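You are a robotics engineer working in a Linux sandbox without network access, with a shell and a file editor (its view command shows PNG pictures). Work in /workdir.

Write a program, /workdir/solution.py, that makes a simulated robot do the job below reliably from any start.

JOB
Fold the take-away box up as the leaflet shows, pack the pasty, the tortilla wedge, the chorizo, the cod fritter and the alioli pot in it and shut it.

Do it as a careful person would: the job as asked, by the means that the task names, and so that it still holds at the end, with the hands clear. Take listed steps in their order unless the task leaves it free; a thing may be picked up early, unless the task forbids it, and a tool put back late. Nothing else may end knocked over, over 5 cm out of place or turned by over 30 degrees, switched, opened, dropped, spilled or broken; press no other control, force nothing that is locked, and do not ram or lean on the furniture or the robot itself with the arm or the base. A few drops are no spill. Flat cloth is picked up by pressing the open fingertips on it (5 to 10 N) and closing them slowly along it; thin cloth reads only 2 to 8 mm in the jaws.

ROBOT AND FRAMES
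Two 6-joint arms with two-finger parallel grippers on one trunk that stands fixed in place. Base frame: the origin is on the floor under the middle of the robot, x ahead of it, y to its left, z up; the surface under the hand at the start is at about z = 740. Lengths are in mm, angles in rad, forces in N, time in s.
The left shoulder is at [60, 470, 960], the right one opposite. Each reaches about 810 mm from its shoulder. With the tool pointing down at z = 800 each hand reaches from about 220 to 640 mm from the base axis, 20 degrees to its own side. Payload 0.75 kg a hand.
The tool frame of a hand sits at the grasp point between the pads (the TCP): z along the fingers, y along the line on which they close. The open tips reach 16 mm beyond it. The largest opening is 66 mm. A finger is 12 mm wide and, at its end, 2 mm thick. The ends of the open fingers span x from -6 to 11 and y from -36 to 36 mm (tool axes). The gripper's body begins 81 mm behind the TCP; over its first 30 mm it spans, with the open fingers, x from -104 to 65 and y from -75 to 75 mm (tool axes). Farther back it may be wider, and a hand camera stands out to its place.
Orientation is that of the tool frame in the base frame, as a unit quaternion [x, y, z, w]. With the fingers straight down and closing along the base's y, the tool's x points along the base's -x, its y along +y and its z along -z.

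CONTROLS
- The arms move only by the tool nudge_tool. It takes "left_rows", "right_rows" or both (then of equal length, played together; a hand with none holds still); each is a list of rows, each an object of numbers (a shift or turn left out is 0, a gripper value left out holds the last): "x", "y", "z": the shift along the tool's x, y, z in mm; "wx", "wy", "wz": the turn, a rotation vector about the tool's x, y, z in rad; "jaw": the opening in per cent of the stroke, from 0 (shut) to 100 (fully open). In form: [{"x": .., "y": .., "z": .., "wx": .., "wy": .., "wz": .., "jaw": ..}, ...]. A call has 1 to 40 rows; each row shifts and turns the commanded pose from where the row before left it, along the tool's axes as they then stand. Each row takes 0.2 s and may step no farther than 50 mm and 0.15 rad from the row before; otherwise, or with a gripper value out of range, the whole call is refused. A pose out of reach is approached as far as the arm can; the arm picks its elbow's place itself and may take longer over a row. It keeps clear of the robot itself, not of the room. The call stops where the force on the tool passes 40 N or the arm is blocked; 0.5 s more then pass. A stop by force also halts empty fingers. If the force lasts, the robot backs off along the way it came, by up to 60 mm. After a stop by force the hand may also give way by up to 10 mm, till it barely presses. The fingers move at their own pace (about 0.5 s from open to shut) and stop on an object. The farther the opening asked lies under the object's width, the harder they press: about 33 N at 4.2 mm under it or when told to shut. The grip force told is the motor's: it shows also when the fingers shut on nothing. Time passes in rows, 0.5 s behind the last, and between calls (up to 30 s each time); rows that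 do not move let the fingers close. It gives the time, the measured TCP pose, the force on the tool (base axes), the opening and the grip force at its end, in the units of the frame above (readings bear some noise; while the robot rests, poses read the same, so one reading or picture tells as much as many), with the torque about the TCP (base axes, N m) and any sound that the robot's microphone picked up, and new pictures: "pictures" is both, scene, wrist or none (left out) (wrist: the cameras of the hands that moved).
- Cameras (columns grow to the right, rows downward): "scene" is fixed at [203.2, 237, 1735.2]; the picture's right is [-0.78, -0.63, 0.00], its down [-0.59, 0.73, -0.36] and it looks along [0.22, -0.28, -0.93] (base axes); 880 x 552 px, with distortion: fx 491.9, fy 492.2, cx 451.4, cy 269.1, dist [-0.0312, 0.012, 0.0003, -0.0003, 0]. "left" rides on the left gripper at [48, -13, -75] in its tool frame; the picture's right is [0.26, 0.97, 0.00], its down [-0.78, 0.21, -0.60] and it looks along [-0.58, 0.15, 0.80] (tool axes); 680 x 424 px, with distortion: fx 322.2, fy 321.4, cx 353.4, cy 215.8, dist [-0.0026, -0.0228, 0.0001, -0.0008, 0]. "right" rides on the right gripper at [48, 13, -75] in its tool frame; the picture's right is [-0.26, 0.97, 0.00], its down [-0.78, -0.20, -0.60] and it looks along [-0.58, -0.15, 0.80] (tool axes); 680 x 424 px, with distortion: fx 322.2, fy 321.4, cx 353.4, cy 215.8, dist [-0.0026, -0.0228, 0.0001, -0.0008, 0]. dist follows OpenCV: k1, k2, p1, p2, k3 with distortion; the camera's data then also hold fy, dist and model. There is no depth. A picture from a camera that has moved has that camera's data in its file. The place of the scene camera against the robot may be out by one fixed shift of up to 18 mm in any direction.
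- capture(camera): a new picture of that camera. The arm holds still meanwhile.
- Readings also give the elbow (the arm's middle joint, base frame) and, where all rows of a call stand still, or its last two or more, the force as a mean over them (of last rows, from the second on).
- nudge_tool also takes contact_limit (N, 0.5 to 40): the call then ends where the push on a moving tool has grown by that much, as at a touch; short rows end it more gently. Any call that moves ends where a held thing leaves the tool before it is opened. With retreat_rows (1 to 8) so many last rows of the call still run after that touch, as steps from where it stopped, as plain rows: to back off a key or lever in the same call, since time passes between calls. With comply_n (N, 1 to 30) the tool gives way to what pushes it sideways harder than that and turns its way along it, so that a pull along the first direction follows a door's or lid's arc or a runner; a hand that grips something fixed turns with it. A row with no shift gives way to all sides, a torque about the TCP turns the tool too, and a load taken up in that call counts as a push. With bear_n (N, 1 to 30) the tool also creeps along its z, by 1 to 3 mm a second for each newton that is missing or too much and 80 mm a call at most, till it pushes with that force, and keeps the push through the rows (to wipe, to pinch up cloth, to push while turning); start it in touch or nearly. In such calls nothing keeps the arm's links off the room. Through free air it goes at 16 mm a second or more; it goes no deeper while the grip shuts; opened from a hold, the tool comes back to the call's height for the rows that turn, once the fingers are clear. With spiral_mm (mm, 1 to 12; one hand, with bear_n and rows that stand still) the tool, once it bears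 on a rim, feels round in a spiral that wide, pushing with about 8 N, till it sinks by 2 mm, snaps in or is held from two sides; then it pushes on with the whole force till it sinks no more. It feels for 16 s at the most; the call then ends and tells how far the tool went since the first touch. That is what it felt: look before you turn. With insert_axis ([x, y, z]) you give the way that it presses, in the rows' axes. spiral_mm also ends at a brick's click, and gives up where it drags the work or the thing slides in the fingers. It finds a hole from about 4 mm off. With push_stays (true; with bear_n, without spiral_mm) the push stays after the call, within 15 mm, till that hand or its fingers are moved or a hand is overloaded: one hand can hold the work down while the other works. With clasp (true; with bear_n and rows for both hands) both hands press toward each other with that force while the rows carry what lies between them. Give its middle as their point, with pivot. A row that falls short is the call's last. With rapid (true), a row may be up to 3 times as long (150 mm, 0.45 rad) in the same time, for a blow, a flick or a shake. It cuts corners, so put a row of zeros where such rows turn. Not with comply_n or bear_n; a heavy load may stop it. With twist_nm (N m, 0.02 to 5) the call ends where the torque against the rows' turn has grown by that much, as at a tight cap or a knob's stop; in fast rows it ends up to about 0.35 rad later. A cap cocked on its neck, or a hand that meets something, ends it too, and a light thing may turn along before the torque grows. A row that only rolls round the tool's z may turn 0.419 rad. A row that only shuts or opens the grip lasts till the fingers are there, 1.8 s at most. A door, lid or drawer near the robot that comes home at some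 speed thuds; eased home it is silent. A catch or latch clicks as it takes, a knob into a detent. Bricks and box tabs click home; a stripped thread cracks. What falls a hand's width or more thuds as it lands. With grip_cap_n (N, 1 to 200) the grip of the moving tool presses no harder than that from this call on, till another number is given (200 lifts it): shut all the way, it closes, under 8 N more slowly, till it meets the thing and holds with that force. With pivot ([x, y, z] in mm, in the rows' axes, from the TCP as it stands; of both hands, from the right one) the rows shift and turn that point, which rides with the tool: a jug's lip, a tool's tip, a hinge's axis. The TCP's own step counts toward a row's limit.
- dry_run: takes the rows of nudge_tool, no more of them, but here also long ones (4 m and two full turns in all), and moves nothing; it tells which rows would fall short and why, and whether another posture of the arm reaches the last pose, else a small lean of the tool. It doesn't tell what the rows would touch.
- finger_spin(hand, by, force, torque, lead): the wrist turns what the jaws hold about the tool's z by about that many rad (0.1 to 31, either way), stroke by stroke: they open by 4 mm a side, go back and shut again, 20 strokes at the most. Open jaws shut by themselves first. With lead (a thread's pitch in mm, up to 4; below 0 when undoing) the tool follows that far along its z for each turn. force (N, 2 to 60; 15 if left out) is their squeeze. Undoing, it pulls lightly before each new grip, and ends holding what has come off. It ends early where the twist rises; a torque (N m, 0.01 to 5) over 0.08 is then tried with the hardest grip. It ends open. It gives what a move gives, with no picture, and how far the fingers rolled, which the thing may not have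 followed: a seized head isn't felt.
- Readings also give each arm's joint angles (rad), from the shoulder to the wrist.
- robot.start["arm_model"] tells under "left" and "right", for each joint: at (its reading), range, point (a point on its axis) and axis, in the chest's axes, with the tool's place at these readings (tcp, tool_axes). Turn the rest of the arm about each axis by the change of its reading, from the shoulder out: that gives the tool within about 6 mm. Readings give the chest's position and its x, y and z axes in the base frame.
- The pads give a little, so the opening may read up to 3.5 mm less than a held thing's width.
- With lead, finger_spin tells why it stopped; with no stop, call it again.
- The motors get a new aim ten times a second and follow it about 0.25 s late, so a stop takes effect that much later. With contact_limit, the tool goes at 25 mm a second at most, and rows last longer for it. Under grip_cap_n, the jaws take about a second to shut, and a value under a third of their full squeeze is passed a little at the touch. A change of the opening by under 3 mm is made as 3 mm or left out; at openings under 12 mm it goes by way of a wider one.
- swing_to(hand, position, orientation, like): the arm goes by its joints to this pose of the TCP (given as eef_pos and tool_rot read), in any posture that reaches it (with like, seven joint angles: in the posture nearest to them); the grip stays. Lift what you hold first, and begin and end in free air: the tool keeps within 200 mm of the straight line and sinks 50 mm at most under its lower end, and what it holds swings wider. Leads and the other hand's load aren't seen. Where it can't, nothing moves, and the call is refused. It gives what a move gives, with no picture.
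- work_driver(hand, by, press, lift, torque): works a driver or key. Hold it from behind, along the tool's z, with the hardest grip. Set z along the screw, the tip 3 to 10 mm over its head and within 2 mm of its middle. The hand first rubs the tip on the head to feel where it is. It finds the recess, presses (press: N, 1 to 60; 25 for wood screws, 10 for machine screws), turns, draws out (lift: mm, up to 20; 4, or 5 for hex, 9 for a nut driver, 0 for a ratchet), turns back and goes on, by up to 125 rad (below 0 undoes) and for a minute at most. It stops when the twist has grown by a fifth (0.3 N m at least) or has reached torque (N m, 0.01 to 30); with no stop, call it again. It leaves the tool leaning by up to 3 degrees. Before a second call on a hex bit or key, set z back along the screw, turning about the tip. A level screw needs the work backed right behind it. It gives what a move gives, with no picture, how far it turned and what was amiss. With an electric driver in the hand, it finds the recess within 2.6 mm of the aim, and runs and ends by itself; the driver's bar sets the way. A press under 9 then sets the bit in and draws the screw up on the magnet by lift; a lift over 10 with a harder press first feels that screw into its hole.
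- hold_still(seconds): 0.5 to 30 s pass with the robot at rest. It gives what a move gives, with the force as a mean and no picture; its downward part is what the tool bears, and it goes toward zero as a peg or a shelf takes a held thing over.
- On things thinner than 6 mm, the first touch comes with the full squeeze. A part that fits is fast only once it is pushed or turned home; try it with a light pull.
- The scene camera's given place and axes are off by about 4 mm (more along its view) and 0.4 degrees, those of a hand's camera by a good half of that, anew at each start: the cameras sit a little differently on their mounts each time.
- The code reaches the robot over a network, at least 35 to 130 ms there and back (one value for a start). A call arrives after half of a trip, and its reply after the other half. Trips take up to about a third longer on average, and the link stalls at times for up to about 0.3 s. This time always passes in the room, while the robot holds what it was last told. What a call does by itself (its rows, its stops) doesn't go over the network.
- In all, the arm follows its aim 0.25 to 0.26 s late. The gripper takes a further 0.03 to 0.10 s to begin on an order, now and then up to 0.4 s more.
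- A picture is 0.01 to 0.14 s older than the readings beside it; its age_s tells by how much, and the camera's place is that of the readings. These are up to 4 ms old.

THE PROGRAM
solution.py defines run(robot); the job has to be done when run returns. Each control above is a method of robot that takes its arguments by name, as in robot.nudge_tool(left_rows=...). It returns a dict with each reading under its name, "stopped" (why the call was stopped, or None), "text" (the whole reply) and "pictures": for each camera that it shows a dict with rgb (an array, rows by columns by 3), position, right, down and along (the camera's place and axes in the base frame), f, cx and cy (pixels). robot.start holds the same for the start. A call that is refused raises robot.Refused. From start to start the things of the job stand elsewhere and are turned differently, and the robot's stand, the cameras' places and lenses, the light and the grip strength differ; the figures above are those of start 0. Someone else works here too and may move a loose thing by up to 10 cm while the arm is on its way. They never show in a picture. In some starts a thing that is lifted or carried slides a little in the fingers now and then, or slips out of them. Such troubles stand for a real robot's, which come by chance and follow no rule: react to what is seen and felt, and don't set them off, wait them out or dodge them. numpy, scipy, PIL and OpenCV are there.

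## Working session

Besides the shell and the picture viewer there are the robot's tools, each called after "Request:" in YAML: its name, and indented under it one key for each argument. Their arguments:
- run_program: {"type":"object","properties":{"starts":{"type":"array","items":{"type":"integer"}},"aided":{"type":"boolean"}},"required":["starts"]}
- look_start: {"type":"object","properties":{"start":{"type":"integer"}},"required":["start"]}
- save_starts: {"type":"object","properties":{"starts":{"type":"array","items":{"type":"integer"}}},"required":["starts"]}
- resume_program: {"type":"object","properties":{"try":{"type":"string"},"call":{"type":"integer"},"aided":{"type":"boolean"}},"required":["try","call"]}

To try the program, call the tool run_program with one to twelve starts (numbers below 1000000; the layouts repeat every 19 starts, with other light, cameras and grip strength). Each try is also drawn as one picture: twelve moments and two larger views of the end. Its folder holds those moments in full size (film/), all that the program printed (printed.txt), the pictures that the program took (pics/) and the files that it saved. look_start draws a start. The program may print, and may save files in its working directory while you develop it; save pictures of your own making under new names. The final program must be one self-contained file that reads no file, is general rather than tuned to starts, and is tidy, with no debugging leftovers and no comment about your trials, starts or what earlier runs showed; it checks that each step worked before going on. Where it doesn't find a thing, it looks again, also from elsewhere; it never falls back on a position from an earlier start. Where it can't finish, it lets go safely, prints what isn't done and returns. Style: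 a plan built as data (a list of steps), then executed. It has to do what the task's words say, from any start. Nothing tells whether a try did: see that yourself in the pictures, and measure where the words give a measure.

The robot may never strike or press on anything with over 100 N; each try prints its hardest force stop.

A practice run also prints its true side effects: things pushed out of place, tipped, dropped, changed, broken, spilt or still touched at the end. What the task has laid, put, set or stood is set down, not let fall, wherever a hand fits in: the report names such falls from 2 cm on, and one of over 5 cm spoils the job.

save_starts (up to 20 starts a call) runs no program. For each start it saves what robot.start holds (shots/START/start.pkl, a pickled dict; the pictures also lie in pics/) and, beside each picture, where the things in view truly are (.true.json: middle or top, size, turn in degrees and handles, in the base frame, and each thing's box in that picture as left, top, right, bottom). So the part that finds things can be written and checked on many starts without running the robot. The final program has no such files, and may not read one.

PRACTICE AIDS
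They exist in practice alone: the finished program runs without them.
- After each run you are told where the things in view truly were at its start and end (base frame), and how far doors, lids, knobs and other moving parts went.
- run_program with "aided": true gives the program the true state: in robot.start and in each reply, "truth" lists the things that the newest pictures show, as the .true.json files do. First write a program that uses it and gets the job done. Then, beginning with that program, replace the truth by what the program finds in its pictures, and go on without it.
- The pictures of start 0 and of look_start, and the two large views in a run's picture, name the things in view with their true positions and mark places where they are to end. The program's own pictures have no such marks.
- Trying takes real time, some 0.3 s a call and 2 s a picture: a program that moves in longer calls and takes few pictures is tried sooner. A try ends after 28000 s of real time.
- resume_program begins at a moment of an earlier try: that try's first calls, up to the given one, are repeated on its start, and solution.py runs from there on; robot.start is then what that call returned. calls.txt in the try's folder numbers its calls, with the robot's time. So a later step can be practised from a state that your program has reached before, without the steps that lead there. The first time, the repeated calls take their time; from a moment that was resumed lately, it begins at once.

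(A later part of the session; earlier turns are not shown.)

```bash
cd /workdir && cat dev/fold.py
```

```text
# ---------------------------------------------------------------- folding the base

def steps(*marks, by=5.0):
    """Values that run from each mark to the next in even steps, without the first."""
    return np.concatenate([np.linspace(a, b, int(abs(b - a) / by) + 2)[1:] for a, b in zip(marks, marks[1:])])


def sweep(make, keys, per):
    """Poses made from values that run evenly from each key to the next."""
    poses = []
    for a, b in zip(keys, keys[1:]):
        count = int(np.abs(np.subtract(b, a) / per).max()) + 1
        poses += [make(*values) for values in np.linspace(a, b, count + 1)[1:]]
    return poses


class Crease:
    """The plane across a crease, for one hand: out runs toward the free edge of the unfolded panel."""

    def __init__(self, box, panel, inner, shift=(0, 0, 0)):
        parent, point, out, _ = PANELS[panel]
        self.origin = box.place(point + shift, parent)
        R = box.frame(parent)[1]
        self.out, self.up, self.inner = R @ out, R[:, 2], inner

    def way(self, angle):
        return np.cos(rad(angle)) * self.out + np.sin(rad(angle)) * self.up

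    def on(self, angle, r, lift=0.0):
        """A point of the panel, r from the crease and lift above its middle plane."""
        return self.origin + r * self.way(angle) + lift * self.way(angle + 90)

    def tool(self, angle):
        """Jaws across the crease, the fingers pointing at it along the panel as folded by this angle."""
        return axes(-self.way(angle), self.inner * self.way(angle + 90))


class Grip(NamedTuple):
    """A hold on the faces of a panel: where the fingertips lie on the flat blank, and where they point."""
    panel: str
    spot: tuple
    bearing: float
    inner: int

    def pose(self, box, back=0.0, gap=None, push=np.zeros(3)):
        p, R = box.frame(self.panel)
        tool = R @ axes(rz(rad(self.bearing)) @ EX, self.inner * EZ)
        return Pose(p + R @ vec(*self.spot, CARD / 2) - back * tool[:, 2], tool, gap=gap, push=push)


FLAP = Grip("flap", (0, -355), 90, 1)
LINER = Grip("liner", (0, 182), -90, -1)


def has_card(arm):
    return 0.8 < arm.gap < 8


def check_grip(arm, panel):
    if not has_card(arm):
        raise Trouble(f"the {arm.side} hand has no hold on the {panel}")


def riding(arm, box, panel="floor"):
    """A function that gives the hand's pose for another shape or place of the box, as it now sits on this panel."""
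    (p, R), (P, Q) = box.frame(panel), arm.pose(arm.aim)

    def pose(other, push=np.zeros(3)):
        shift, swing = other.frame(panel)
        return Pose(shift + swing @ R.T @ (P - p), swing @ R.T @ Q, np.zeros(3), push=push)

    return pose


def lies_at(box, goal, shift=12, swing=4):
    return np.linalg.norm(box.p - goal.p) < shift and abs(wrap(rad(box.yaw - goal.yaw))) < rad(swing)


def slide(bench):
    """Presses both left fingertips on the floor of the blank and takes it to where both hands can work on it."""
    arm = bench.left

    def pose(b, z, press=0):
        return Pose(b.place((0, -50, z)), hand(b.yaw), gap=OPEN, push=-press * EZ)

    for _ in range(4):
        box = bench.look()
        goal = box.lying(max(385, bench.edge + 112), np.clip(box.p[1], 345, 365), 0)
        if lies_at(box, goal, 22, 16):
            return
        beyond = box.lying(*(goal.p + 0.15 * (goal.p - box.p) + 5 * unit(goal.p - box.p))[:2], -0.3 * box.yaw)
        bench.travel(arm, pose(box, 75), box)
        bench.line(arm, [pose(box, 10)], step=15)
        bench.line(arm, [pose(box, CARD), pose(box, CARD, 12)], step=3)
        bench.line(arm, [pose(beyond, CARD, 12)], step=10)
        bench.line(arm, [pose(beyond, CARD), pose(beyond, 10), pose(beyond, 75)], step=15)
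        bench.box = goal.lying(*goal.p[:2], box.yaw)
    raise Trouble("the blank has not come along")


def lift_lid(bench, x=-20):
    """The left hand holds the blank down while one right finger bears on the end of the flap and raises it."""
    left, right, box = bench.left, bench.right, bench.box
    y = -40 if "near side" in box.folds else -125

    def pin(z, press=0):
        return Pose(box.place((x, y, z)), box.R @ hand(180, 33, -90), vec(-0.6, 0, 16), OPEN, -press * EZ)

    bench.travel(left, pin(70), box)
    bench.line(left, [pin(12)], step=15)
    bench.line(left, [pin(CARD), pin(CARD, 22)], step=3)
    crease, length = Crease(box.folded({"back": 0}), "lid", 1, (x, 0, 0)), 233

    def tip(angle, back=-2, lift=-1.0, down=0, push=0, tool=None):
        return Pose(crease.on(angle, length + back, lift), crease.tool(tool or 77 - angle / 3), fingertip(-1, OPEN), OPEN,
                    -down * EZ - push * crease.way(angle))

    def hook(a):
        return tip(a, np.interp(a, (0, 40), (-6, -26)), tool=np.interp(a, (20, 60), (55, 42)))

    bench.travel(right, tip(0, 10, 80), box)
    for push in (19, 16, 22):
        bench.line(right, [tip(0, 10, 8)], step=15)
        bench.line(right, [tip(0, 8), tip(0, 8, down=16)], step=3)
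        bench.line(right, [tip(0, down=16)] + [tip(0, down=d, push=push) for d in (16, 13, 10, 7, 4, 2, 0)]
                   + [tip(a, push=push) for a in np.r_[steps(0, 3, by=1), steps(3, 29, by=2.5)]], step=12); say('raised', right)
        if np.linalg.norm(right.pose()[0] - right.pose(right.aim)[0]) < 0.55 * push:
            break
        bench.line(right, [tip(29, 14), tip(0, 14, 60)])  # nothing bore the push, so the finger has slipped off
    else:
        raise Trouble("the finger slips off the flap")
    bench.line(right, [tip(a, push=push) for a in steps(29, 9, by=4)] + [tip(9), tip(9, 14), tip(0, 14, 4, tool=55)]); say('back', right)
    bench.line(right, [tip(0, -6, 4, tool=55)] + [hook(a) for a in steps(0, 58, by=4)]); say('top', right)
    bench.line(right, [hook(a) for a in steps(58, 20, by=6)], step=30)
    box = box.folded({"back": 0, "lid": 27, "flap": 8})
    bench.line(right, [FLAP.pose(box, gap=g) for g in (OPEN, 0, 0, 0)], grip_cap_n=200); say('held', right)
    bench.line(left, [pin(CARD), pin(10), pin(90)], step=15)
    if has_card(right):
        bench.box = box


def hold_flap(bench):
    """Sees to it that the right hand has the flap, by which it steadies, rolls and moves the box."""
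    right, box = bench.right, bench.box
    if not has_card(right):
        slope = box.folds.get("lid", 0) + box.folds.get("back", 0)
        if slope < 11:
            slide(bench)
            lift_lid(bench)
        else:
            steep, level = box.folded({"flap": max(40 - slope, 8)}), box.folded({"lid": box.folds["lid"] + max(27 - slope, 0), "flap": 8})
            bench.travel(right, FLAP.pose(steep, back=50, gap=OPEN), box)
            bench.line(right, [FLAP.pose(steep)] + [FLAP.pose(level, gap=g) for g in (OPEN, 0, 0, 0)], step=15, grip_cap_n=200)
            bench.box = level
        check_grip(right, "flap")
        bench.look()
    p, R = right.pose(right.aim)
    _, y, z = R[:, 2] @ bench.box.frame("lid")[1]
    bench.box, bench.rest = bench.box.folded({"flap": np.degrees(np.arctan2(-z, y))}), Pose(p, R, np.zeros(3))
    return riding(right, bench.box, "flap")


def bring(bench, x, y):
    """Drags the box there by its flap. Gives the box, and the right hand's pose as a function of the box."""
    for _ in range(3):
        flap, goal = hold_flap(bench), bench.box.lying(max(x, bench.edge + 103), y, 0)
        if lies_at(bench.box, goal):
            return bench.box, flap
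        bench.rest = None
        bench.line(bench.right, [flap(goal)], step=15)
        bench.box = goal
        bench.look()
    raise Trouble("the box doesn't follow the hand")


def rolled(box, edge, angle):
    """The box rolled about a lengthwise edge that stays on the table."""
    return box.tipped(vec(edge, 0, 0), EY * np.sign(edge), angle)


def fold_side(bench, grip, place, edge, roll=27):
    """The right hand rolls the box to bring the side off the table; the left takes it and folds it well past upright."""
    left, right = bench.left, bench.right
    box, flap = bring(bench, *place)

    def at(angle, tilt=0, **options):
        return grip.pose(rolled(box, edge, tilt).folded({grip.panel: angle}), **options)

    first = max(32, box.folds.get(grip.panel, 0))
    laid = max(first, 67)
    bench.line(right, [flap(rolled(box, edge, a)) for a in steps(0, roll)]); say('rolled', right)
    bench.travel(left, at(first, roll - 2, back=75, gap=OPEN), rolled(box, edge, roll))
    bench.line(left, [at(first, roll - 2)], step=15); say('around')
    bench.line(left, [at(first, roll - 2, gap=0)] * 4, grip_cap_n=200); say('shut')
    check_grip(left, grip.panel)
    path = np.linspace((first, roll - 2), (laid, 0), 10)[1:]
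    bench.together({left: [at(*values) for values in path], right: [flap(rolled(box, edge, tilt)) for _, tilt in path]}, step=30); say('laid')
    bench.line(left, [at(a, push=-3 * EZ) for a in steps(laid, 141)], step=30); say('over')
    bench.call("hold_still", seconds=3)
    bench.line(left, [at(a) for a in steps(141, 84, by=7)], step=30)
    bench.line(left, [at(84, gap=30)] * 2 + [at(82, back=80)]); say('free')
    bench.box = box.folded({grip.panel: 81})


def fold_ear(bench, ear, x, y):
    """Takes the ear from above and turns it in, well past square; x and y are the signs of its corner."""
    arm = bench.left
    box, _ = bring(bench, 395, 330)

    def merit(grip):
        poses = [grip.pose(box, back=50)] + [grip.pose(box.folded({ear: a})) for a in steps(0, 155, by=8)]
        return min(bench.ease(arm, poses), 1)

    grip = max((Grip(ear, (126 * x, 128 * y), 90 + 90 * x + slant * x * y, inner)
                for slant in (0, 12, 24) for inner in (-y, y)), key=merit); note(grip, merit(grip))

    def at(angle, **options):
        return grip.pose(box.folded({grip.panel: angle}), **options)

    first = box.folds.get(grip.panel, 0)
    bench.travel(arm, at(first, back=50, gap=40), box)
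    bench.line(arm, [at(first)], step=15)
    bench.line(arm, [at(first, gap=0)] * 3 + [at(a) for a in steps(first, 155, by=6)], step=30); say('over')
    check_grip(arm, grip.panel)
    bench.call("hold_still", seconds=3)
    bench.line(arm, [at(a) for a in steps(155, 100, by=6)] + [at(92, gap=26), at(85), at(85, back=50)], step=30); say('free')
    bench.box = box.folded({grip.panel: 84})


def front(wall, rim, liner):
    return {"front": wall, "rim": rim, "liner": liner}


def crease_front(bench, roll=25):
    """Takes the liner, creases the rim along the top of the front wall, and raises that wall part of the way."""
    left, right = bench.left, bench.right
    box, flap = bring(bench, 400, 300)

    def at(wall, rim, liner, along=0, down=0, tilt=0, under=0, **options):
        shape = rolled(box, -96.5, tilt).folded(front(wall, rim, liner))
        pose = LINER.pose(shape, push=-along * shape.frame("front")[1][:, 1] - down * EZ, **options)
        return pose._replace(point=pose.point - under * shape.R[:, 2])

    bench.line(right, [flap(rolled(box, -96.5, a)) for a in steps(0, roll)]); say('rolled', right)
    first, taut, laid = (11, 13, 11, 0, 0, roll - 2), (15, 14, 12, 10, 0, roll - 2), (24, 32, 13, 14, 0, 0)
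    bench.travel(left, at(*first, under=14, back=75, gap=OPEN), rolled(box, -96.5, roll))
    bench.line(left, [at(*first, under=14), at(*first, under=4)], step=15); say('around')
    bench.line(left, [at(*first, gap=0)] * 4, grip_cap_n=200); say('shut')
    check_grip(left, "liner")
    bench.line(left, sweep(at, [first, taut], 6))
    path = np.linspace(taut, laid, 9)[1:]
    bench.together({left: [at(*values) for values in path],
                    right: [flap(rolled(box, -96.5, values[-1])) for values in path]}, step=30); say('laid')
    bench.line(right, [flap(box.folded({"lid": a})) for a in steps(box.folds["lid"], 52)], step=30)
    bench.box = box = box.folded({"lid": 52})
    bench.rest = flap(box)
    keys = [laid[:5], (38, 74, 14, 12, 0), (14, 118, 14, 8, 3), (30, 104, 10, 10, 0), (66, 76, 5, 10, 0), (34, 70, 5, 0, 0)]
    for a, b in zip(keys, keys[1:]):
        bench.line(left, sweep(at, [a, b], 5), step=30); say(str(b))
        if b[1] > 110:
            bench.call("hold_still", seconds=3)
    bench.line(left, [at(32, 70, 5, gap=30)] * 2 + [at(32, 70, 5, back=60)], step=30); say('free')
    bench.box = box.folded(front(30, 70, 4))


def roll_over(bench):
    """The outer finger stands the front wall up and backs it, while the inner one rolls the liner down inside."""
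    arm = bench.left
    box, _ = bring(bench, 400, 300)

    def outer(wall, height):
        return box.folded({"front": wall}).place((0, 101.5 + height, 0), "front")

    def tool(lean):
        return box.R @ axes(rx(-rad(lean)) @ -EZ, EY)

    def behind(wall, push=0):
        return Pose(outer(wall, 49) + np.interp(wall, (30, 90), (9, 10)) * tool(4)[:, 2], tool(4), fingertip(1, OPEN), OPEN,
                    -push * (box.R[:, 1] + 0.25 * EZ))

    def astride(wall, depth, lean, gap, down, inward):
        return Pose(outer(wall, 48 - depth), tool(lean), fingertip(1, gap), gap, -inward * box.R[:, 1] - down * EZ)

    def swung(y, z, lean, down, inward, gap=None):
        width = (103 - y) * np.cos(rad(lean)) + max(-lean - 5.5, 0) * 0.017 * (49.5 - z)
        return Pose(box.place((0, y, z)), tool(lean), fingertip(-1, width), width if gap is None else gap,
                    -inward * box.R[:, 1] - down * EZ)

    start = box.folds["front"]
    ready = behind(start)._replace(point=behind(start).point + 8 * box.R[:, 1])
    bench.travel(arm, ready._replace(point=ready.point + 70 * EZ), box)
    bench.line(arm, [ready] + [behind(w, 7 * min((w - start) / 30, 1)) for w in steps(start, 80)], step=12); say('A')
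    keys = [(80, 8, 4, OPEN, 2, 7), (80, 8, 52, OPEN, 2, 7), (80, 8, 52, 42, 2, 6), (77, 8, 10, 42, 7, 2), (90, 8, 10, 42, 7, 12),
            (90, 8, 40, 50, 2, 12), (90, 9, 10, 48, 5, 10)]
    for a, b in zip(keys, keys[1:]):
        bench.line(arm, sweep(astride, [a, b], (3, 3, 6, 5, 4, 4)), loose=True); say(str(b))
    keys = [(55.5, 47, 10, 5, 10), (58, 34, 2, 12, 8), (62, 25, -4, 16, 7), (68, 18, -7, 16, 6), (73, 12, -7, 14, 6),
            (74, 4, -7, 12, 6), (82, 4, -7, 2, 4), (93, 4, -7, 0, 3)]
    for a, b in zip(keys, keys[1:]):
        bench.line(arm, [swung(*values) for values in np.linspace(a, b, 5)[1:]], loose=True); say(str(b))
    bench.line(arm, [swung(*keys[-1], gap=0)] * 6, loose=True); say('E')
    closed = arm.gap < 12
    bench.line(arm, [Pose(box.place((0, 98.5, z)), tool(0), gap=30) for z in (11, 11, 11, 90)]); say('out')
    bench.box = box.folded(front(90, 80, 100) if closed else front(80, 80, 45))


def latch(bench):
    """Pinches wall and liner together and draws them down till the tabs have clicked into the floor."""
    arm, box = bench.left, bench.box

    def at(z, gap, down=0):
        return Pose(box.place((0, 98.3, z)), box.R @ axes(rx(rad(3)) @ -EZ, EY), gap=gap, push=-down * EZ)

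    bench.travel(arm, at(90, 30), box)
    bench.line(arm, [at(12, 30)], step=12)
    for _ in range(4):
        if bench.clicks >= 2:
            break
        for cap in (6, 12):
            bench.line(arm, [at(12, 0)] * 7, grip_cap_n=cap, loose=True); say(f'cap{cap}')
        bench.call("hold_still", seconds=3)
        bench.line(arm, [at(12, 0, 12)] * 5, loose=True); say('down')
        bench.line(arm, [at(12, 30)] * 4, grip_cap_n=200, loose=True); say('open')
    bench.line(arm, [at(90, 30)])
    if bench.clicks < 2:
        raise Trouble("the tabs have not clicked")
    bench.box = box.folded({**front(90, 83, 97), "near side": 89, "far side": 89, "near front ear": 90, "far front ear": 90})
```

```bash
cd /workdir && cat dev/lid.py dev/pack.py
```

```text
# ---------------------------------------------------------------- folding the lid

def pin(bench, arm):
    """Holds the floor down with both fingertips, leaning away from the lid, unless the hand does so already."""
    box = bench.box
    if arm.push.any():
        return

    def pose(closing, z, force=0):
        R = box.R @ hand(closing, 28, -90)
        return Pose(box.place((0, -30, z)), R, vec(-0.6 if R[2, 0] > 0 else 8.9, 0, 16), OPEN, -force * EZ)

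    closing = max((0, 180), key=lambda c: bench.ease(arm, [pose(c, 0)]))
    bench.travel(arm, pose(closing, 80), box)
    bench.line(arm, [pose(closing, 12)], step=15)
    bench.line(arm, [pose(closing, CARD), pose(closing, CARD, 24)], step=3)


def unpin(bench, arm):
    p, R = arm.pose(arm.aim)
    bench.line(arm, [Pose(p + up * EZ, R, np.zeros(3)) for up in (0, 8, 85)], step=15)


def raise_back(bench):
    """With the floor pinned, the right hand works the back wall up by way of the lid, and then lets go of that."""
    right = bench.right
    box, flap = bring(bench, 395, 140)

    def at(wall, lid, bend):
        return flap(box.folded({"back": wall, "lid": lid, "flap": bend}))

    pin(bench, bench.left); say('pinned')
    now = [box.folds.get(panel, 0) for panel in ("back", "lid", "flap")]
    bench.line(right, sweep(at, [now, (25, 36, 0), (58, 25, -9)], 3.5)); say('top', right)
    bench.call("hold_still", seconds=3)
    bench.line(right, sweep(at, [(58, 25, -9), (28, 28, 0)], 3.5)); say('down', right)
    last = at(28, 28, 0)._replace(gap=OPEN)
    bench.line(right, [last] * 3 + [last._replace(point=last.point - 45 * last.axes[:, 2])], loose=True); say('free', right)
    bench.box = box.folded({"back": 22, "lid": 24, "flap": 0})
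    unpin(bench, bench.left)
    park(bench, right)


def lid_place(bench, x=395):
    """Where the box stands with its front to the right, for the work on the lid."""
    return bench.box.lying(x, max(30, bench.tray + 125), -180)


def turn_round(bench):
    """Turns the box by a side wall, the lid passing on the robot's side, till its front faces the food."""
    arm, box, goal = bench.left, bench.box, lid_place(bench)

    def at(b, z, gap=None):
        return Pose(b.place((97, -45, z)), b.R @ hand(180), gap=gap)

    start = (box.yaw - 90) % -360 + 90
    turned = goal.p[0], max(goal.p[1], min(box.p[1], 110)), -180
    way = [box.lying(x + (440 - x) * np.sin(rad(yaw)) ** 2, y, yaw) for x, y, yaw in np.linspace((*box.p[:2], start), turned, 25)]
    bench.travel(arm, at(box, 90, 40), box)
    bench.line(arm, [at(box, 24)], step=15)
    bench.line(arm, [at(box, 24, 0)] * 3, grip_cap_n=200); say('shut')
    check_grip(arm, "side")
    for part in np.array_split(np.array(way + [goal]), 4):
        bench.line(arm, [at(b, 27) for b in part])
        bench.box = part[-1]
    bench.line(arm, [at(goal, 24)] + [at(goal, 24, 40)] * 3 + [at(goal, 95)], step=15); say('free')
    bench.vantage = 400, 100, 68
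    if not lies_at(bench.look("lid"), goal, 20, 8):
        raise Trouble("the box has not come round")


def slanted(panel, edge, bearing, inner):
    """A grip that comes over this point of a panel's edge."""
    return Grip(panel, tuple(vec(*edge) + 23 * (rz(rad(bearing)) @ EX)[:2]), bearing, inner)


def fold_on_lid(bench, choices):
    """Folds a wing or the flap by the grip and to the angle, of those given, that suit the left arm best."""
    arm = bench.left
    pin(bench, bench.right)
    box = bench.look()

    def merit(choice):
        grip, top = choice
        poses = [grip.pose(box, back=45)] + [grip.pose(box.folded({grip.panel: a})) for a in steps(0, top, by=10)]
        return min(bench.ease(arm, poses), 1) + top / 25

    grip, top = max(choices, key=merit); note('ease %.1f' % (merit((grip, top)) - top / 25), grip, top)
    first, rest = box.folds.get(grip.panel, 0), 0.55 * top

    def at(angle, **options):
        return grip.pose(box.folded({grip.panel: angle}), **options)

    bench.travel(arm, at(first, back=45, gap=50), box)
    bench.line(arm, [at(first)], step=15)
    bench.line(arm, [at(first, gap=0)] * 3); say('shut')
    check_grip(arm, grip.panel)
    bench.line(arm, [at(a) for a in steps(first, top)], step=30); say('over')
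    bench.call("hold_still", seconds=3)
    bench.line(arm, [at(a) for a in steps(top, rest + 8, by=6)] + [at(rest + 4, gap=30), at(rest), at(rest, back=50)],
               step=30, loose=True); say('free')
    bench.box = box.folded({grip.panel: rest})


def fold_wing(bench, wing, sign):
    fold_on_lid(bench, [(slanted(wing, (sign * 128, -323), 90 + sign * 15, inner), 132) for inner in (1, -1)])


def fold_flap(bench):
    fold_on_lid(bench, [(slanted("flap", (x, -382.5), 90 + slant, inner), top)
                        for top in (138, 125) for slant in (30, 20, 40) for x in (-45, 0) for inner in (1, -1)])


def nip_wing(bench, wing, sign):
    """Takes the wing and the lid by their outer faces and presses the crease between them, so that it stays square."""
    arm, box = bench.left, bench.box
    pin(bench, bench.right)

    def poses(inner):
        def at(angle, wide, back):
            shape = box.folded({wing: angle})
            a, b = shape.place((sign * 120, -300, -wide), wing), shape.place((sign * 64, -300, -wide), "lid")
            down, inward = shape.frame("lid")[1][:, 1], unit((a + b) / 2 - shape.place((sign * 92, -300, CARD / 2), "lid"))
            R = axes(np.cos(rad(22)) * down + np.sin(rad(22)) * inward, inner * (a - b))
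            return Pose((a + b) / 2 - back * R[:, 2], R, gap=min(np.linalg.norm(a - b) + 0.8, OPEN))

        rest = box.folds[wing]
        return ([at(rest, 12, 70)], sweep(at, [(rest, 12, 70), (rest, 12, 0), (rest, 0, 0), (164, 0, 0)], (5, 4, 15)),
                sweep(at, [(164, 0, 0), (100, 3, 0), (92, 12, 0), (92, 12, 70)], (12, 6, 25)))

    (ready,), fold, leave = max(map(poses, (1, -1)), key=lambda parts: bench.ease(arm, sum(parts, [])))
    bench.travel(arm, ready, box)
    bench.line(arm, fold, step=30, loose=True); say('nipped')
    bench.call("hold_still", seconds=3)
    bench.line(arm, leave, step=30, loose=True); say('free')
    bench.box = box.folded({wing: 91})


def draw_near(bench):
    """Takes the pinned box along over the table, to where the right hand reaches all of it."""
    arm, goal = bench.right, lid_place(bench, 370)
    pin(bench, arm)
    pose = riding(arm, bench.box)
    bench.line(arm, [pose(goal, 0.7 * arm.push)], step=10)
    bench.box = goal
    unpin(bench, arm)
    park(bench, arm)
    if not lies_at(bench.look(), goal, 15, 6):
        raise Trouble("the box has not come along")


# ---------------------------------------------------------------- packing

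TRAY_FLOOR = TABLE + 4


class Food(NamedTuple):
    length: float
    width: float
    hue: float  # from 0 for red to 1 for yellow
    widest: tuple  # the heights between which it has about its full outline
    slot: tuple  # its place on the floor of the box


POT = "alioli pot"
FOODS = {POT: Food(49, 49, None, (31, 31), (41, -50)),
         "cod fritter": Food(56, 41, 0.52, (10, 19), (-43, -50)),
         "pasty": Food(72, 39, 0.59, (3, 9), (44, 35)),
         "tortilla wedge": Food(79, 40, 0.68, (19, 26), (-44, 34)),
         "chorizo": Food(80, 27, 0.2, (8, 17), (-2, -13))}


class Spot(NamedTuple):
    """Where a food stands, and the bearing of its length in degrees."""
    point: np.ndarray
    bearing: float


def top_view(view, image, middle, reach, height):
    """The image laid out on a level plane, a millimetre to a cell."""
    span = np.arange(-reach, reach + 1.0)
    points = np.stack(np.meshgrid(span + middle[0], span + middle[1], [TRAY_FLOOR + height]), -1)[:, :, 0]
    return sample(image, view.project(points))


def find_pot(view, middle, reach):
    """The pot is known by the green word on its white lid."""
    green, light, kind = (top_view(view, image, middle, reach, FOODS[POT].widest[1])
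                          for image in (view.colour[..., 1] - view.colour[..., 0], view.light, view.kind))
    stroke = np.ones((13, 13), np.uint8)
    paper = cv2.morphologyEx(light, cv2.MORPH_CLOSE, stroke) + 0.05
    ink = np.maximum(cv2.morphologyEx(np.maximum(green, 0), cv2.MORPH_TOPHAT, stroke) / paper - 0.015, 0) * (light < 0.85 * paper)
    r = np.hypot(*np.mgrid[-29:30, -29:30])
    disc, ring, lid, beyond = (band / band.sum() for band in (r < 19, abs(r - 21) < 1.3, abs(r - 22.5) < 2, abs(r - 27) < 2))
    score = cv2.filter2D(ink, -1, disc - ring) * (cv2.filter2D((kind < -0.5).astype(np.float32), -1, ring) > 0.93)
    note('pot score %.4f' % score.max())
    if score.max() < 0.0015:
        return None
    rim = np.where(score > 0.7 * score.max(), cv2.filter2D(paper, -1, lid - beyond), -1)
    return Spot(vec(*(np.unravel_index(rim.argmax(), rim.shape)[::-1] + middle[:2] - reach), TRAY_FLOOR), 90)


def find_food(view, name, middle, reach):
    """The spot of this food within reach of the middle, by its colour and size, or None."""
    if name == POT:
        return find_pot(view, middle, reach)
    red, green, blue = cv2.split(cv2.GaussianBlur(view.colour, (0, 0), 1.0))
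    coloured = ((view.tint > 0.2) & (red > 0.25)).astype(np.float32)
    mask = np.all([top_view(view, coloured, middle, reach, height) > 0.5 for height in FOODS[name].widest], 0)
    hues = top_view(view, (green - blue) / np.maximum(red - blue, 0.05), middle, reach, FOODS[name].widest[1])
    count, labels = cv2.connectedComponents(cv2.morphologyEx(mask.astype(np.uint8), cv2.MORPH_OPEN, np.ones((5, 5))))
    best, least = None, 14
    for label in range(1, count):
        cells = np.argwhere(labels == label)[:, ::-1].astype(float)
        if len(cells) < 600:
            continue
        across, along = np.linalg.eigh(np.cov(cells.T))[1].T
        length, width, hue = np.ptp(cells @ along), np.ptp(cells @ across), np.median(hues[labels == label])
        costs = {other: ((length - food.length) / 5) ** 2 + ((width - food.width) / 4) ** 2 + ((hue - food.hue) / 0.06) ** 2
                 for other, food in FOODS.items() if other != POT}
        note('blob', round(length), round(width), round(hue, 2), min(costs, key=costs.get), round(min(costs.values())), end='; ')
        if min(costs, key=costs.get) == name and costs[name] < least:
            waist = cells[np.abs((cells - cells.mean(0)) @ along) < 5] @ across
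            centre = along * (cells @ along).mean() + across * (waist.min() + waist.max()) / 2
            best = Spot(vec(*(centre + middle[:2] - reach), TRAY_FLOOR), np.degrees(np.arctan2(along[1], along[0])) % 180)
            least = costs[name]
    return best


def seek(bench, names):
    """Looks for these foods with the right hand's camera: first where they were or beside the blank, then farther round."""
    known = [bench.foods[name].point for name in names if name in bench.foods]
    middle = np.mean(known, 0) if known else vec(bench.edge + 210, -240, TABLE)
    wanted = list(names)
    for shift in ((0, 0, 0), (60, -50, 0), (-60, 50, 0), (0, 150, 0), (0, 280, 0)):
        target = middle + shift
        bench.watch(bench.right, target, 310, 180, 74)
        view = bench.views(bench.right, scene=False)[0]
        for name in list(wanted):
            spot = find_food(view, name, target, 210)
            if spot:
                bench.foods[name] = spot; tell(name, spot)
                wanted.remove(name)
        if not wanted:
            return
    raise Trouble(f"the {wanted[0]} is not to be seen")


def find_tray(bench):
    seek(bench, list(FOODS))
    bench.tray = np.median([spot.point[1] for spot in bench.foods.values()]) + 68
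    park(bench, bench.right)


def slot_of(box, name):
    return Spot(box.place((*FOODS[name].slot, CARD)), (box.yaw + 90) % 180)


def is_packed(box, spot):
    return np.abs((spot.point - box.p) @ box.R)[:2].max() < 80


class Style(NamedTuple):
    """How a food is held: the jaws one way round or the other, leaning along it, and turned at the tray and at the box."""
    flip: float
    lean: float
    turns: tuple

    def pose(self, spots, share, height, gap=None):
        """The fingertips across the food, so high above its foot, when it has come this share of the way."""
        point = (1 - share) * spots[0].point + share * spots[1].point
        bearing = np.interp(share, (0, 1), [spot.bearing + more for spot, more in zip(spots, self.turns)])
        return Pose(point + height * EZ, hand(bearing - 90 + self.flip, self.lean, bearing), gap=gap)


def pack(bench, name, low=6, high=66):
    """Takes one food from the tray with a light grip and sets it down in its place in the box."""
    arm, food = bench.right, FOODS[name]
    seek(bench, [name])
    if is_packed(bench.box, bench.foods[name]):
        return
    spots, wide = [bench.foods[name], slot_of(bench.box, name)], min(food.width + 15, OPEN)
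    walls = bench.box.distances(but="floor")

    def merit(style):
        poses = [style.pose(spots, 0, low)] + [style.pose(spots, t, high) for t in np.linspace(0, 1, 9)] + [style.pose(spots, 1, low)]
        ease = min(bench.ease(arm, poses), 1)
        if ease > -np.inf:
            points, sizes = arm.balls(arm.posture(poses[-1]), food.width + 6)
            ease = min(ease, 0.7 + (walls(points) - sizes).min() / 12)
        return ease - style.lean / 100

    def at(share, height, gap=None):
        return style.pose(spots, share, height, gap)

    turns = itertools.product((-90, -75, -105), (0, 20, 45, -20, -45, -90)) if name == POT else ((0, 0), (180, 0), (-180, 0))
    style = max(itertools.starmap(Style, itertools.product((0, 180), (0, 10, 18, 25, 32), turns)), key=merit); note(style, merit(style))
    bench.travel(arm, at(0, high, wide), bench.box)
    for _ in range(3):
        before, seen = spots[0], find_food(bench.views(arm, scene=False)[0], name, spots[0].point, 90)
        if seen is None:
            raise Trouble(f"the {name} is no longer there")
        spots[0] = bench.foods[name] = seen._replace(bearing=before.bearing + (seen.bearing - before.bearing + 90) % 180 - 90); tell(name, seen)
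        bench.line(arm, [at(0, high)])
        if np.linalg.norm(seen.point - before.point) < 8:
            break
    bench.line(arm, [at(0, low + 10)], step=12)
    bench.line(arm, [at(0, low)] * 2, step=4); say('down', arm)
    bench.line(arm, [at(0, low, 0)] * 10, grip_cap_n=3.5); say('shut', arm)
    held = arm.gap
    if not 0.45 * food.width < held < food.width + 4:
        raise Trouble(f"the {name} is not in the hand")
    bench.line(arm, [at(0, high)], step=10); say('lifted', arm)
    spots[1] = slot_of(bench.look(), name)
    bench.line(arm, [at(t, high) for t in np.linspace(0, 1, 9)[1:]], step=15); say('over', arm)
    if arm.gap < held - 8:
        raise Trouble(f"the {name} has left the hand")
    bench.foods[name] = spots[1]
    bench.line(arm, [at(1, low + 10)], step=10, loose=True)
    bench.line(arm, [at(1, low)] * 2, step=3, loose=True); say('set', arm)
    bench.line(arm, [at(1, low, arm.gap + 12)] * 4 + [at(1, high + 10)], step=10, grip_cap_n=200); say('free', arm)
    seen = find_food(bench.views(arm, scene=False)[0], name, spots[1].point, 90)
    if seen is None or not is_packed(bench.box, seen):
        raise Trouble(f"the {name} is not to be seen in the box")
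    bench.foods[name] = seen; tell(name, seen)
```

```bash
cd /workdir && cat dev/close.py dev/plan.py dev/dbg.py; cat lg.sh; cat dev/fake.py; ls runs | tail -20; df -h /workdir | tail -1
```

```text
def shut(bench):
    left, right, box = bench.left, bench.right, bench.box

    def stop(off, z):
        return Pose(box.place((0, 104 + off, z)), box.R @ hand(RSIGN * 90, 45, -90), gap=0)

    bench.travel(right, stop(30, 70), box)
    bench.line(right, [stop(12, 27), stop(2, 27)], step=15); say('stop', right)

    def behind(back, lid, r, dip, push=0, off=0, drag=0):
        shape = box.folded({"back": back, "lid": lid})
        R = box.R @ axes(rx(-rad(dip)) @ EY, LSIGN * rx(-rad(dip)) @ EZ)
        gap = np.interp(r, (100, 150), (OPEN, 30))
        return Pose(shape.place((0, -149.5 - r, -off), "lid"), R, fingertip(LSIGN, gap), gap, shape.frame("lid")[1] @ vec(0, drag, push))

    back, lid = box.folds["back"], box.folds["lid"]
    start = behind(back, lid, 175, 10, 0, 12)
    bench.travel(left, start._replace(point=start.point - 50 * box.R[:, 1]), box)
    bench.line(left, [start]); say('under')
    keys = [(back, lid, 175, 10, 0, 12, 0), (back, lid, 175, 10, 0, 0, 0), (33, 38, 150, 10, 1, 0, 1), (45, 42, 80, 14, 2, 0, 3), (68, 42, 45, 30, 3, 0, 5),
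            (91, 33, 45, 32, 5, 0, 4), (91, 40, 45, 37, 6, 0, 3), (91, 52, 45, 45, 6, 0, 2), (91, 66, 45, 54, 6, 0, 1)]
    for a, b in zip(keys, keys[1:]):
        bench.line(left, sweep(behind, [a, b], (4, 2, 10, 5, 2, 4, 2)), loose=True); say(str(b))

    def astride(forward):
        shape = box.folded({"back": 90, "lid": 66})
        top, wall = shape.place((0, -194.5, 0), "lid"), shape.place((0, -130, 0), "back")
        R = axes(np.cross(top - wall, box.R[:, 0]), LSIGN * (top - wall))
        gap = np.linalg.norm(top - wall) + 0.8
        return Pose(wall, R, fingertip(-LSIGN, gap), gap, forward * box.R[:, 1] - 6 * EZ)

    bench.line(left, [astride(0)] * 2, loose=True); say('astride')

    def vee(lid, flap, off=0, wide=0, down=0, back=0):
        shape = box.folded({"back": 90, "lid": lid, "flap": flap})
        top, face = shape.place((0, -302.5, 0), "lid"), shape.place((0, -369.5, -wide), "flap")
        gap = np.linalg.norm(face - top) + 0.8
        R = axes(np.cross(face - top, box.R[:, 0]), RSIGN * (face - top))
        return Pose(top - off * R[:, 2], R, fingertip(-RSIGN, gap), gap, -down * EZ - back * box.R[:, 1])

    bench.line(right, [stop(40, 70)])
    bench.travel(right, vee(62, 76, 50, 10), box.folded({"back": 90, "lid": 62}))
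    keys = [(62, 76, 50, 10, 0, 0), (66, 76, 0, 10, 0, 0), (70, 76, 0, 4, 1, 0), (72, 110, 0, 0, 2, 5), (78, 110, 0, 0, 2, 5), (81.5, 106, 0, 0, 2, 5)]
    for a, b in zip(keys, keys[1:]):
        poses = sweep(vee, [a, b], (2, 5, 10, 5, 2, 2))
        bench.together({right: poses, left: [astride(f) for f in np.linspace(a[5], b[5], len(poses) + 1)[1:]]}, loose=True); say(str(b), right)

    def press(lid, down):
        shape = box.folded({"back": 90, "lid": lid})
        return Pose(shape.place((0, -302.5, 0), "lid"), box.R @ hand(RSIGN * 90, 4, -90), fingertip(-RSIGN, OPEN), OPEN, -down * EZ)

    bench.together({right: [press(82, 3)], left: [astride(0)]}, loose=True); say('open', right)
    for lid, down in ((85, 4), (90, 4), (90, 14)):
        bench.line(right, [press(lid, down)], step=4, loose=True); say(str((lid, down)), right)
    for arm in (left, right):
        p, R = arm.pose(arm.aim)
        bench.line(arm, [Pose(p - off * R[:, 2], R, np.zeros(3)) for off in (0, 10, 90)], step=15); say('off', arm)
    bench.box = box.folded({"back": 89, "lid": 90, "flap": 89})
    park(bench, right)


RSIGN, LSIGN = -1, -1


# ---------------------------------------------------------------- the plan

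class Step(NamedTuple):
    """What to do, with what, and between which angles the creases then have to be seen."""
    name: str
    do: Callable
    given: tuple = ()
    folds: dict = {}


def ear_step(where, end):
    panel, x, y = f"{where} {end} ear", 1 if where == "far" else -1, 1 if end == "front" else -1
    return Step(f"fold in the {panel}", fold_ear, (panel, x, y), {panel: (70, 110)})


def wing_steps(wing, sign):
    return [Step(f"fold the {wing}", fold_wing, (wing, sign), {wing: (58, 110)}),
            Step(f"press the crease of the {wing}", nip_wing, (wing, sign), {wing: (84, 110)})]


PLAN = [
    Step("find the blank", find_blank),
    Step("gauge the left arm", gauge, ("left", (130, -230), 12)),
    Step("gauge the right arm", gauge, ("right", (-170, -370), 10)),
    Step("find the food", find_tray),
    Step("take hold of the flap", hold_flap),
    Step("fold up the near side", fold_side, (Grip("near side", (-123, 0), 15, 1), (425, 320), 144.5), {"near side": (74, 100)}),
    Step("fold up the far side", fold_side, (Grip("far side", (124, 40), 205, 1), (350, 335), -96.5), {"far side": (74, 100)}),
    ear_step("far", "back"), ear_step("far", "front"), ear_step("near", "front"), ear_step("near", "back"),
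    Step("crease the front wall", crease_front, (), {"front": (15, 60), "rim": (50, 100)}),
    Step("roll the front wall over the ears", roll_over, (), {"front": (82, 100)}),
    Step("click the tabs into their slots", latch, (), {"front": (85, 95)}),
    Step("fold up the back wall", raise_back, (), {"back": (10, 45), "lid": (10, 45)}),
    Step("turn the box toward the food", turn_round),
    *wing_steps("near wing", -1), *wing_steps("far wing", 1),
    Step("fold the flap", fold_flap, (), {"flap": (65, 95)}),
    Step("draw the box near", draw_near),
    *(Step(f"pack the {name}", pack, (name,)) for name in FOODS),
    Step("shut the box", shut, (), {"back": (84, 96), "lid": (85, 96)}),
]


def back_off(bench):
    """Frees the hands after a mishap; the right one keeps the flap if it can lay the box down by it."""
    for arm in bench.arms.values():
        if arm is bench.right and has_card(arm):
            bench.line(arm, [bench.rest or Pose(*arm.pose(), np.zeros(3))], step=15, loose=True)
            continue
        p, R = arm.pose()
        gap = min(arm.gap + 25, OPEN)
        for away in (np.zeros(3), np.zeros(3), -20 * R[:, 2], -45 * R[:, 2] + 15 * EZ, -60 * R[:, 2] + 40 * EZ):
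            try:
                bench.line(arm, [Pose(p + away, R, np.zeros(3), gap)] * 2, step=12, loose=True, grip_cap_n=200)
            except Trouble:
                continue


def attempt(bench, step):
    """Does a step and checks it, and tries again after a mishap. Gives the last trouble, or None."""
    trouble = None
    for _ in range(3):
        try:
            if trouble:
                back_off(bench)
                if bench.box:
                    bench.look(*step.folds)
            step.do(bench, *step.given)
            folds = bench.look(*step.folds).folds if step.folds else {}
            for panel, (least, most) in step.folds.items():
                if not least <= folds[panel] <= most:
                    raise Trouble(f"the {panel} stands at {folds[panel]:.0f} degrees")
            return None
        except (Trouble, bench.robot.Refused) as error:
            trouble = str(error); note('TROUBLE', trouble)
    return trouble


def run(robot):
    bench = Bench(robot)
    for number, step in enumerate(PLAN):
        trouble = attempt(bench, step)
        if trouble:
            print(f"Gave up, as {trouble}. Not done: {', '.join(step.name for step in PLAN[number:])}.")
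            break
    else:
        print("The box is folded, packed and shut.")

import pickle, os, time, traceback
np.set_printoptions(precision=1,suppress=True,linewidth=200)
LONG={'right side':'near side','left side':'far side','right front ear':'near front ear','left front ear':'far front ear','right back ear':'near back ear','left back ear':'far back ear','front wall':'front','wall top':'rim','inner wall':'liner','back wall':'back','lid':'lid','right lid wing':'near wing','left lid wing':'far wing','lid flap':'flap'}
def short(n): return n if ' ' not in n else ''.join(w[0] for w in n.split())
G={}; LOG=[]
def note(*a,end='\n'): LOG.append(' '.join(map(str,a))+end)
class Spy:
    """Logs each call; keeps the latest truth."""
    def __init__(s,robot):
        s.r=robot; s.start=robot.start; s.Refused=robot.Refused; s.log=[]; s.ang={}; s.n=0; s.box=None; s.things={}; s.see(robot.start)
    def see(s,r):
        s.fresh={}
        for t in r.get('truth',[]):
            s.things[t['name']]=t
            if t['name']=='take-away box': s.box=t
            if 'now' in t and t['name'][14:] in LONG: s.ang[LONG[t['name'][14:]]]=s.fresh[LONG[t['name'][14:]]]=t['now']
        if r.get('heard'): note('   HEARD',r['heard'])
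        if r.get('stopped'): note('   STOP #%d'%s.n,r['stopped'][:110])
    def __getattr__(s,name):
        def f(**k):
            r=getattr(s.r,name)(**k); s.n+=1; s.see(r); s.t=r.get('t',0); s.log.append((name,k,{a:b for a,b in r.items() if a!='pictures'})); return r
        return f
    def state(s): return (f"#{s.n} box {[int(x) for x in s.box['centre']]} y{s.box['yaw']-180:.0f} t{s.box['tilt']:.0f} " if s.box else f'#{s.n} ')+' '.join(f"{short(k)}={v:.0f}" for k,v in s.fresh.items() if abs(v)>1.9)
def say(tag,arm=None):
    spy,b=G['spy'],G['bench']; arm=arm or b.left
    note(' ',tag,spy.state(),'| gap',arm.gap,'F',np.round(arm.force).astype(int),'gf %.0f'%b.reply[arm.side+'_gripper_force'],'err',np.round(arm.pose()[0]-arm.pose(arm.aim)[0]).astype(int))
def report(bench,box,borne,belied,views):
    spy=G['spy']; t=spy.box; G.setdefault('looks',[]).append((spy.n,bench.box.p,bench.box.R,bench.box.folds,box.p,box.R,box.folds,[v.place for v in views],dict(spy.fresh),t))
    note(f'  look #{spy.n} {borne}/{belied}',box.p[:2],'%.1f'%box.yaw,('d %s %.1f'%(box.p[:2]-t['centre'][:2],np.degrees(wrap(rad(box.yaw-t['yaw']+180))))) if t else '',' '.join(f'{short(k)}={v:.0f}'+(f'({spy.fresh[k]:.0f})' if k in spy.fresh else '') for k,v in box.folds.items()))
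def tell(name,spot):
    t=G['spy'].things.get(name); note('  food',name,spot.point[:2],'%.0f'%spot.bearing,('d %s %.0f z %.0f'%(spot.point[:2]-t['centre'][:2],(spot.bearing-t['yaw']+90)%180-90,t['centre'][2])) if t else '')
def snapshot(bench):
    return pickle.dumps(dict(n=G['spy'].n,arms={k:a.__dict__ for k,a in bench.arms.items()},box=bench.box and (bench.box.p,bench.box.R,bench.box.folds),rest=bench.rest and tuple(bench.rest),foods={k:tuple(v) for k,v in bench.foods.items()},other={k:v for k,v in bench.__dict__.items() if k not in('robot','arms','left','right','reply','box','rest','foods')}))
def restore(bench,blob):
    d=pickle.loads(blob); G['spy'].n=d['n']; bench.__dict__.update(d['other'])
    for k,a in d['arms'].items(): bench.arms[k].__dict__.update(a)
    bench.box=d['box'] and Box(*d['box']); bench.rest=d['rest'] and Pose(*d['rest']); bench.foods={k:Spot(*v) for k,v in d['foods'].items()}
def run(robot):
    spy=G['spy']=Spy(robot); first=0; marks={}; t0=time.time(); done=[]
    if 'arm_model' not in robot.start:
        spy.start=pickle.load(open('/workdir/shots/0/start.pkl','rb')); bench=G['bench']=Bench(spy)
        marks=pickle.load(open(f'/workdir/runs/{RESUME[0]}/marks.pkl','rb')); first=[s.name for s in PLAN].index([n for n in marks if RESUME[1] in n][0]); restore(bench,marks[PLAN[first].name])
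        marks={k:v for k,v in marks.items() if pickle.loads(v)['n']<=spy.n}
    else: bench=G['bench']=Bench(spy)
    try:
        for step in PLAN[first:]:
            marks[step.name]=snapshot(bench); note(f'== {step.name} #{spy.n} t={getattr(spy,"t",0) if "t" in spy.__dict__ else 0:.0f} real={time.time()-t0:.0f}'); k=len(LOG)
            trouble=attempt(bench,step); again=sum('TROUBLE' in l for l in LOG[k:])
            if again: print(step.name,'|',*[l[8:70].strip()+';' for l in LOG[k:] if l.startswith('TROUBLE')])
            if trouble: print('GAVE UP'); break
            if UNTIL and UNTIL in step.name: break
        else: print('ALL DONE')
    except Exception: print(traceback.format_exc()[-700:])
    finally:
        print('real %.0f s'%(time.time()-t0))
        open('log.txt','w').write(''.join(LOG)); pickle.dump(spy.log,open('log.pkl','wb')); pickle.dump(marks,open('marks.pkl','wb')); pickle.dump(G.get('looks'),open('looks.pkl','wb'))
#!/bin/bash
# lg.sh RUN FROM [LINES] [WIDTH]
sed -n "/== .*$2/,\$p" runs/$1/log.txt | grep -v "^blob\|^pot score" | sed "s/box \[/[/; s/y-36[0-9]/y0/; s/np.float64//g" | python3 dev/flt.py "$5" | head -${3:-20} | cut -c1-${4:-170}
"""Offline dry run of the whole plan: python3 fake.py [starts]"""
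import pickle,sys,json,glob,time,numpy as np
ns={}; exec(open('/workdir/solution.py').read(),ns); globals().update(ns)
for k in('say','note','report','tell'): ns[k]=lambda *a,**k:None
if os.environ.get('NOTE'): ns['note']=lambda *a,**k: print('    ',*a) if 'Style' in str(a) or 'ease' in str(a) or 'Grip' in str(a) else None
class Fake(Bench):
    def anchor(s,a): pass
    def call(s,*a,**k): pass
    def play(s,paths,**o):
        for arm,path in paths.items():
            m=s.m.setdefault(arm.side[0],dict(jump=0,reach=0,q4=9,lim=9,room=999,rows=0))
            m['room']=min(m['room'],s.clearance(arm,30,None,False)([p[0] for p in path]).min())
            for q,_,_,g in path:
                p,R=arm.forward(q); m['jump']=max(m['jump'],np.abs(q-arm.aim).max()); m['reach']=max(m['reach'],np.linalg.norm(p-R[:,2]*WRIST_TO_TCP-arm.shoulder)); m['q4']=min(m['q4'],q[4]); m['lim']=min(m['lim'],np.minimum(q-JOINT_RANGE[:,0],JOINT_RANGE[:,1]-q).min())
                arm.aim=arm.q=q; m['rows']+=1
                if g is not None: arm.gap=max(g,2) if 'grip_cap_n' not in o or o['grip_cap_n']>5 else s.width
            arm.push=path[-1][2]
    def views(s,arm,scene=True): return [None,None]
    def look(s,*c,arm=None):
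        s.watch(arm or s.left,(s.box.p+s.box.place((0,-246,0),'lid')/2)/1.5,*s.vantage); return s.box
def dry(n,verbose=False,only=''):
    st=pickle.load(open(f'/workdir/shots/{n}/start.pkl','rb')); d=json.load(open(glob.glob(f'/workdir/shots/{n}/pics/*scene.true.json')[0])); d=d.get('things',d) if isinstance(d,dict) else d; T={x['name']:x for x in d}
    b=Fake(type('R',(),dict(start=st))); t=T['take-away box']; tr=T['black order tray']['centre']; b.clicks=2
    b.box=Box(vec(*t['centre'][:2],TABLE),rz(rad(t['yaw']-180))); b.edge=tr[0]-210; b.far=max(b.far,b.box.p[0]+175)
    F={k:Spot(vec(tr[0]+dx,tr[1],TRAY_FLOOR),90+a) for k,dx,a in(('pasty',-122,4),('tortilla wedge',-60,0),('chorizo',2,-6),('cod fritter',60,8),(POT,122,0))}
    ns['find_food']=lambda v,name,m,r: b.foods.get(name,F[name]); ns['fit_camera']=lambda v,*a:(type('V',(),dict(place=None)),None); ns['agreement']=lambda *a:(100,0); ns['fit_arm']=lambda arm,s,box,u:(arm.errors,box,0)
    for step in PLAN[1:]:
        b.m={}; t0=time.time()
        if step.do is pack: b.width=FOODS[step.given[0]].width
        try:
            step.do(b,*step.given)
            if step.folds: b.look()
        except Trouble as e: print(n,step.name,'TROUBLE',e)
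        bad=any(m['jump']>.45 or m['reach']>600 or m['q4']<.2 or m['lim']<.1 or m['room']<8 for m in b.m.values())
        if verbose or bad or (only and only in step.name): print(n,step.name[:28],*[s+' '+' '.join(f'{k} {v:.2f}' if abs(v)<5 else f'{k} {v:.0f}' for k,v in m.items()) for s,m in b.m.items()],'%.1fs'%(time.time()-t0),sep=' | ')
if __name__=='__main__':
    for n in sys.argv[1:]: dry(int(n),len(sys.argv)==2)
072_start0
073_start0
074_start0
075_start0
076_start0
077_start0
077_start1
077_start16
078_start0
078_start1
078_start16
078_start5
079_start0
079_start1
079_start11
079_start12
079_start16
079_start2
079_start3
079_start7
/dev/vda        252G  3.0G   79G   4% /
```

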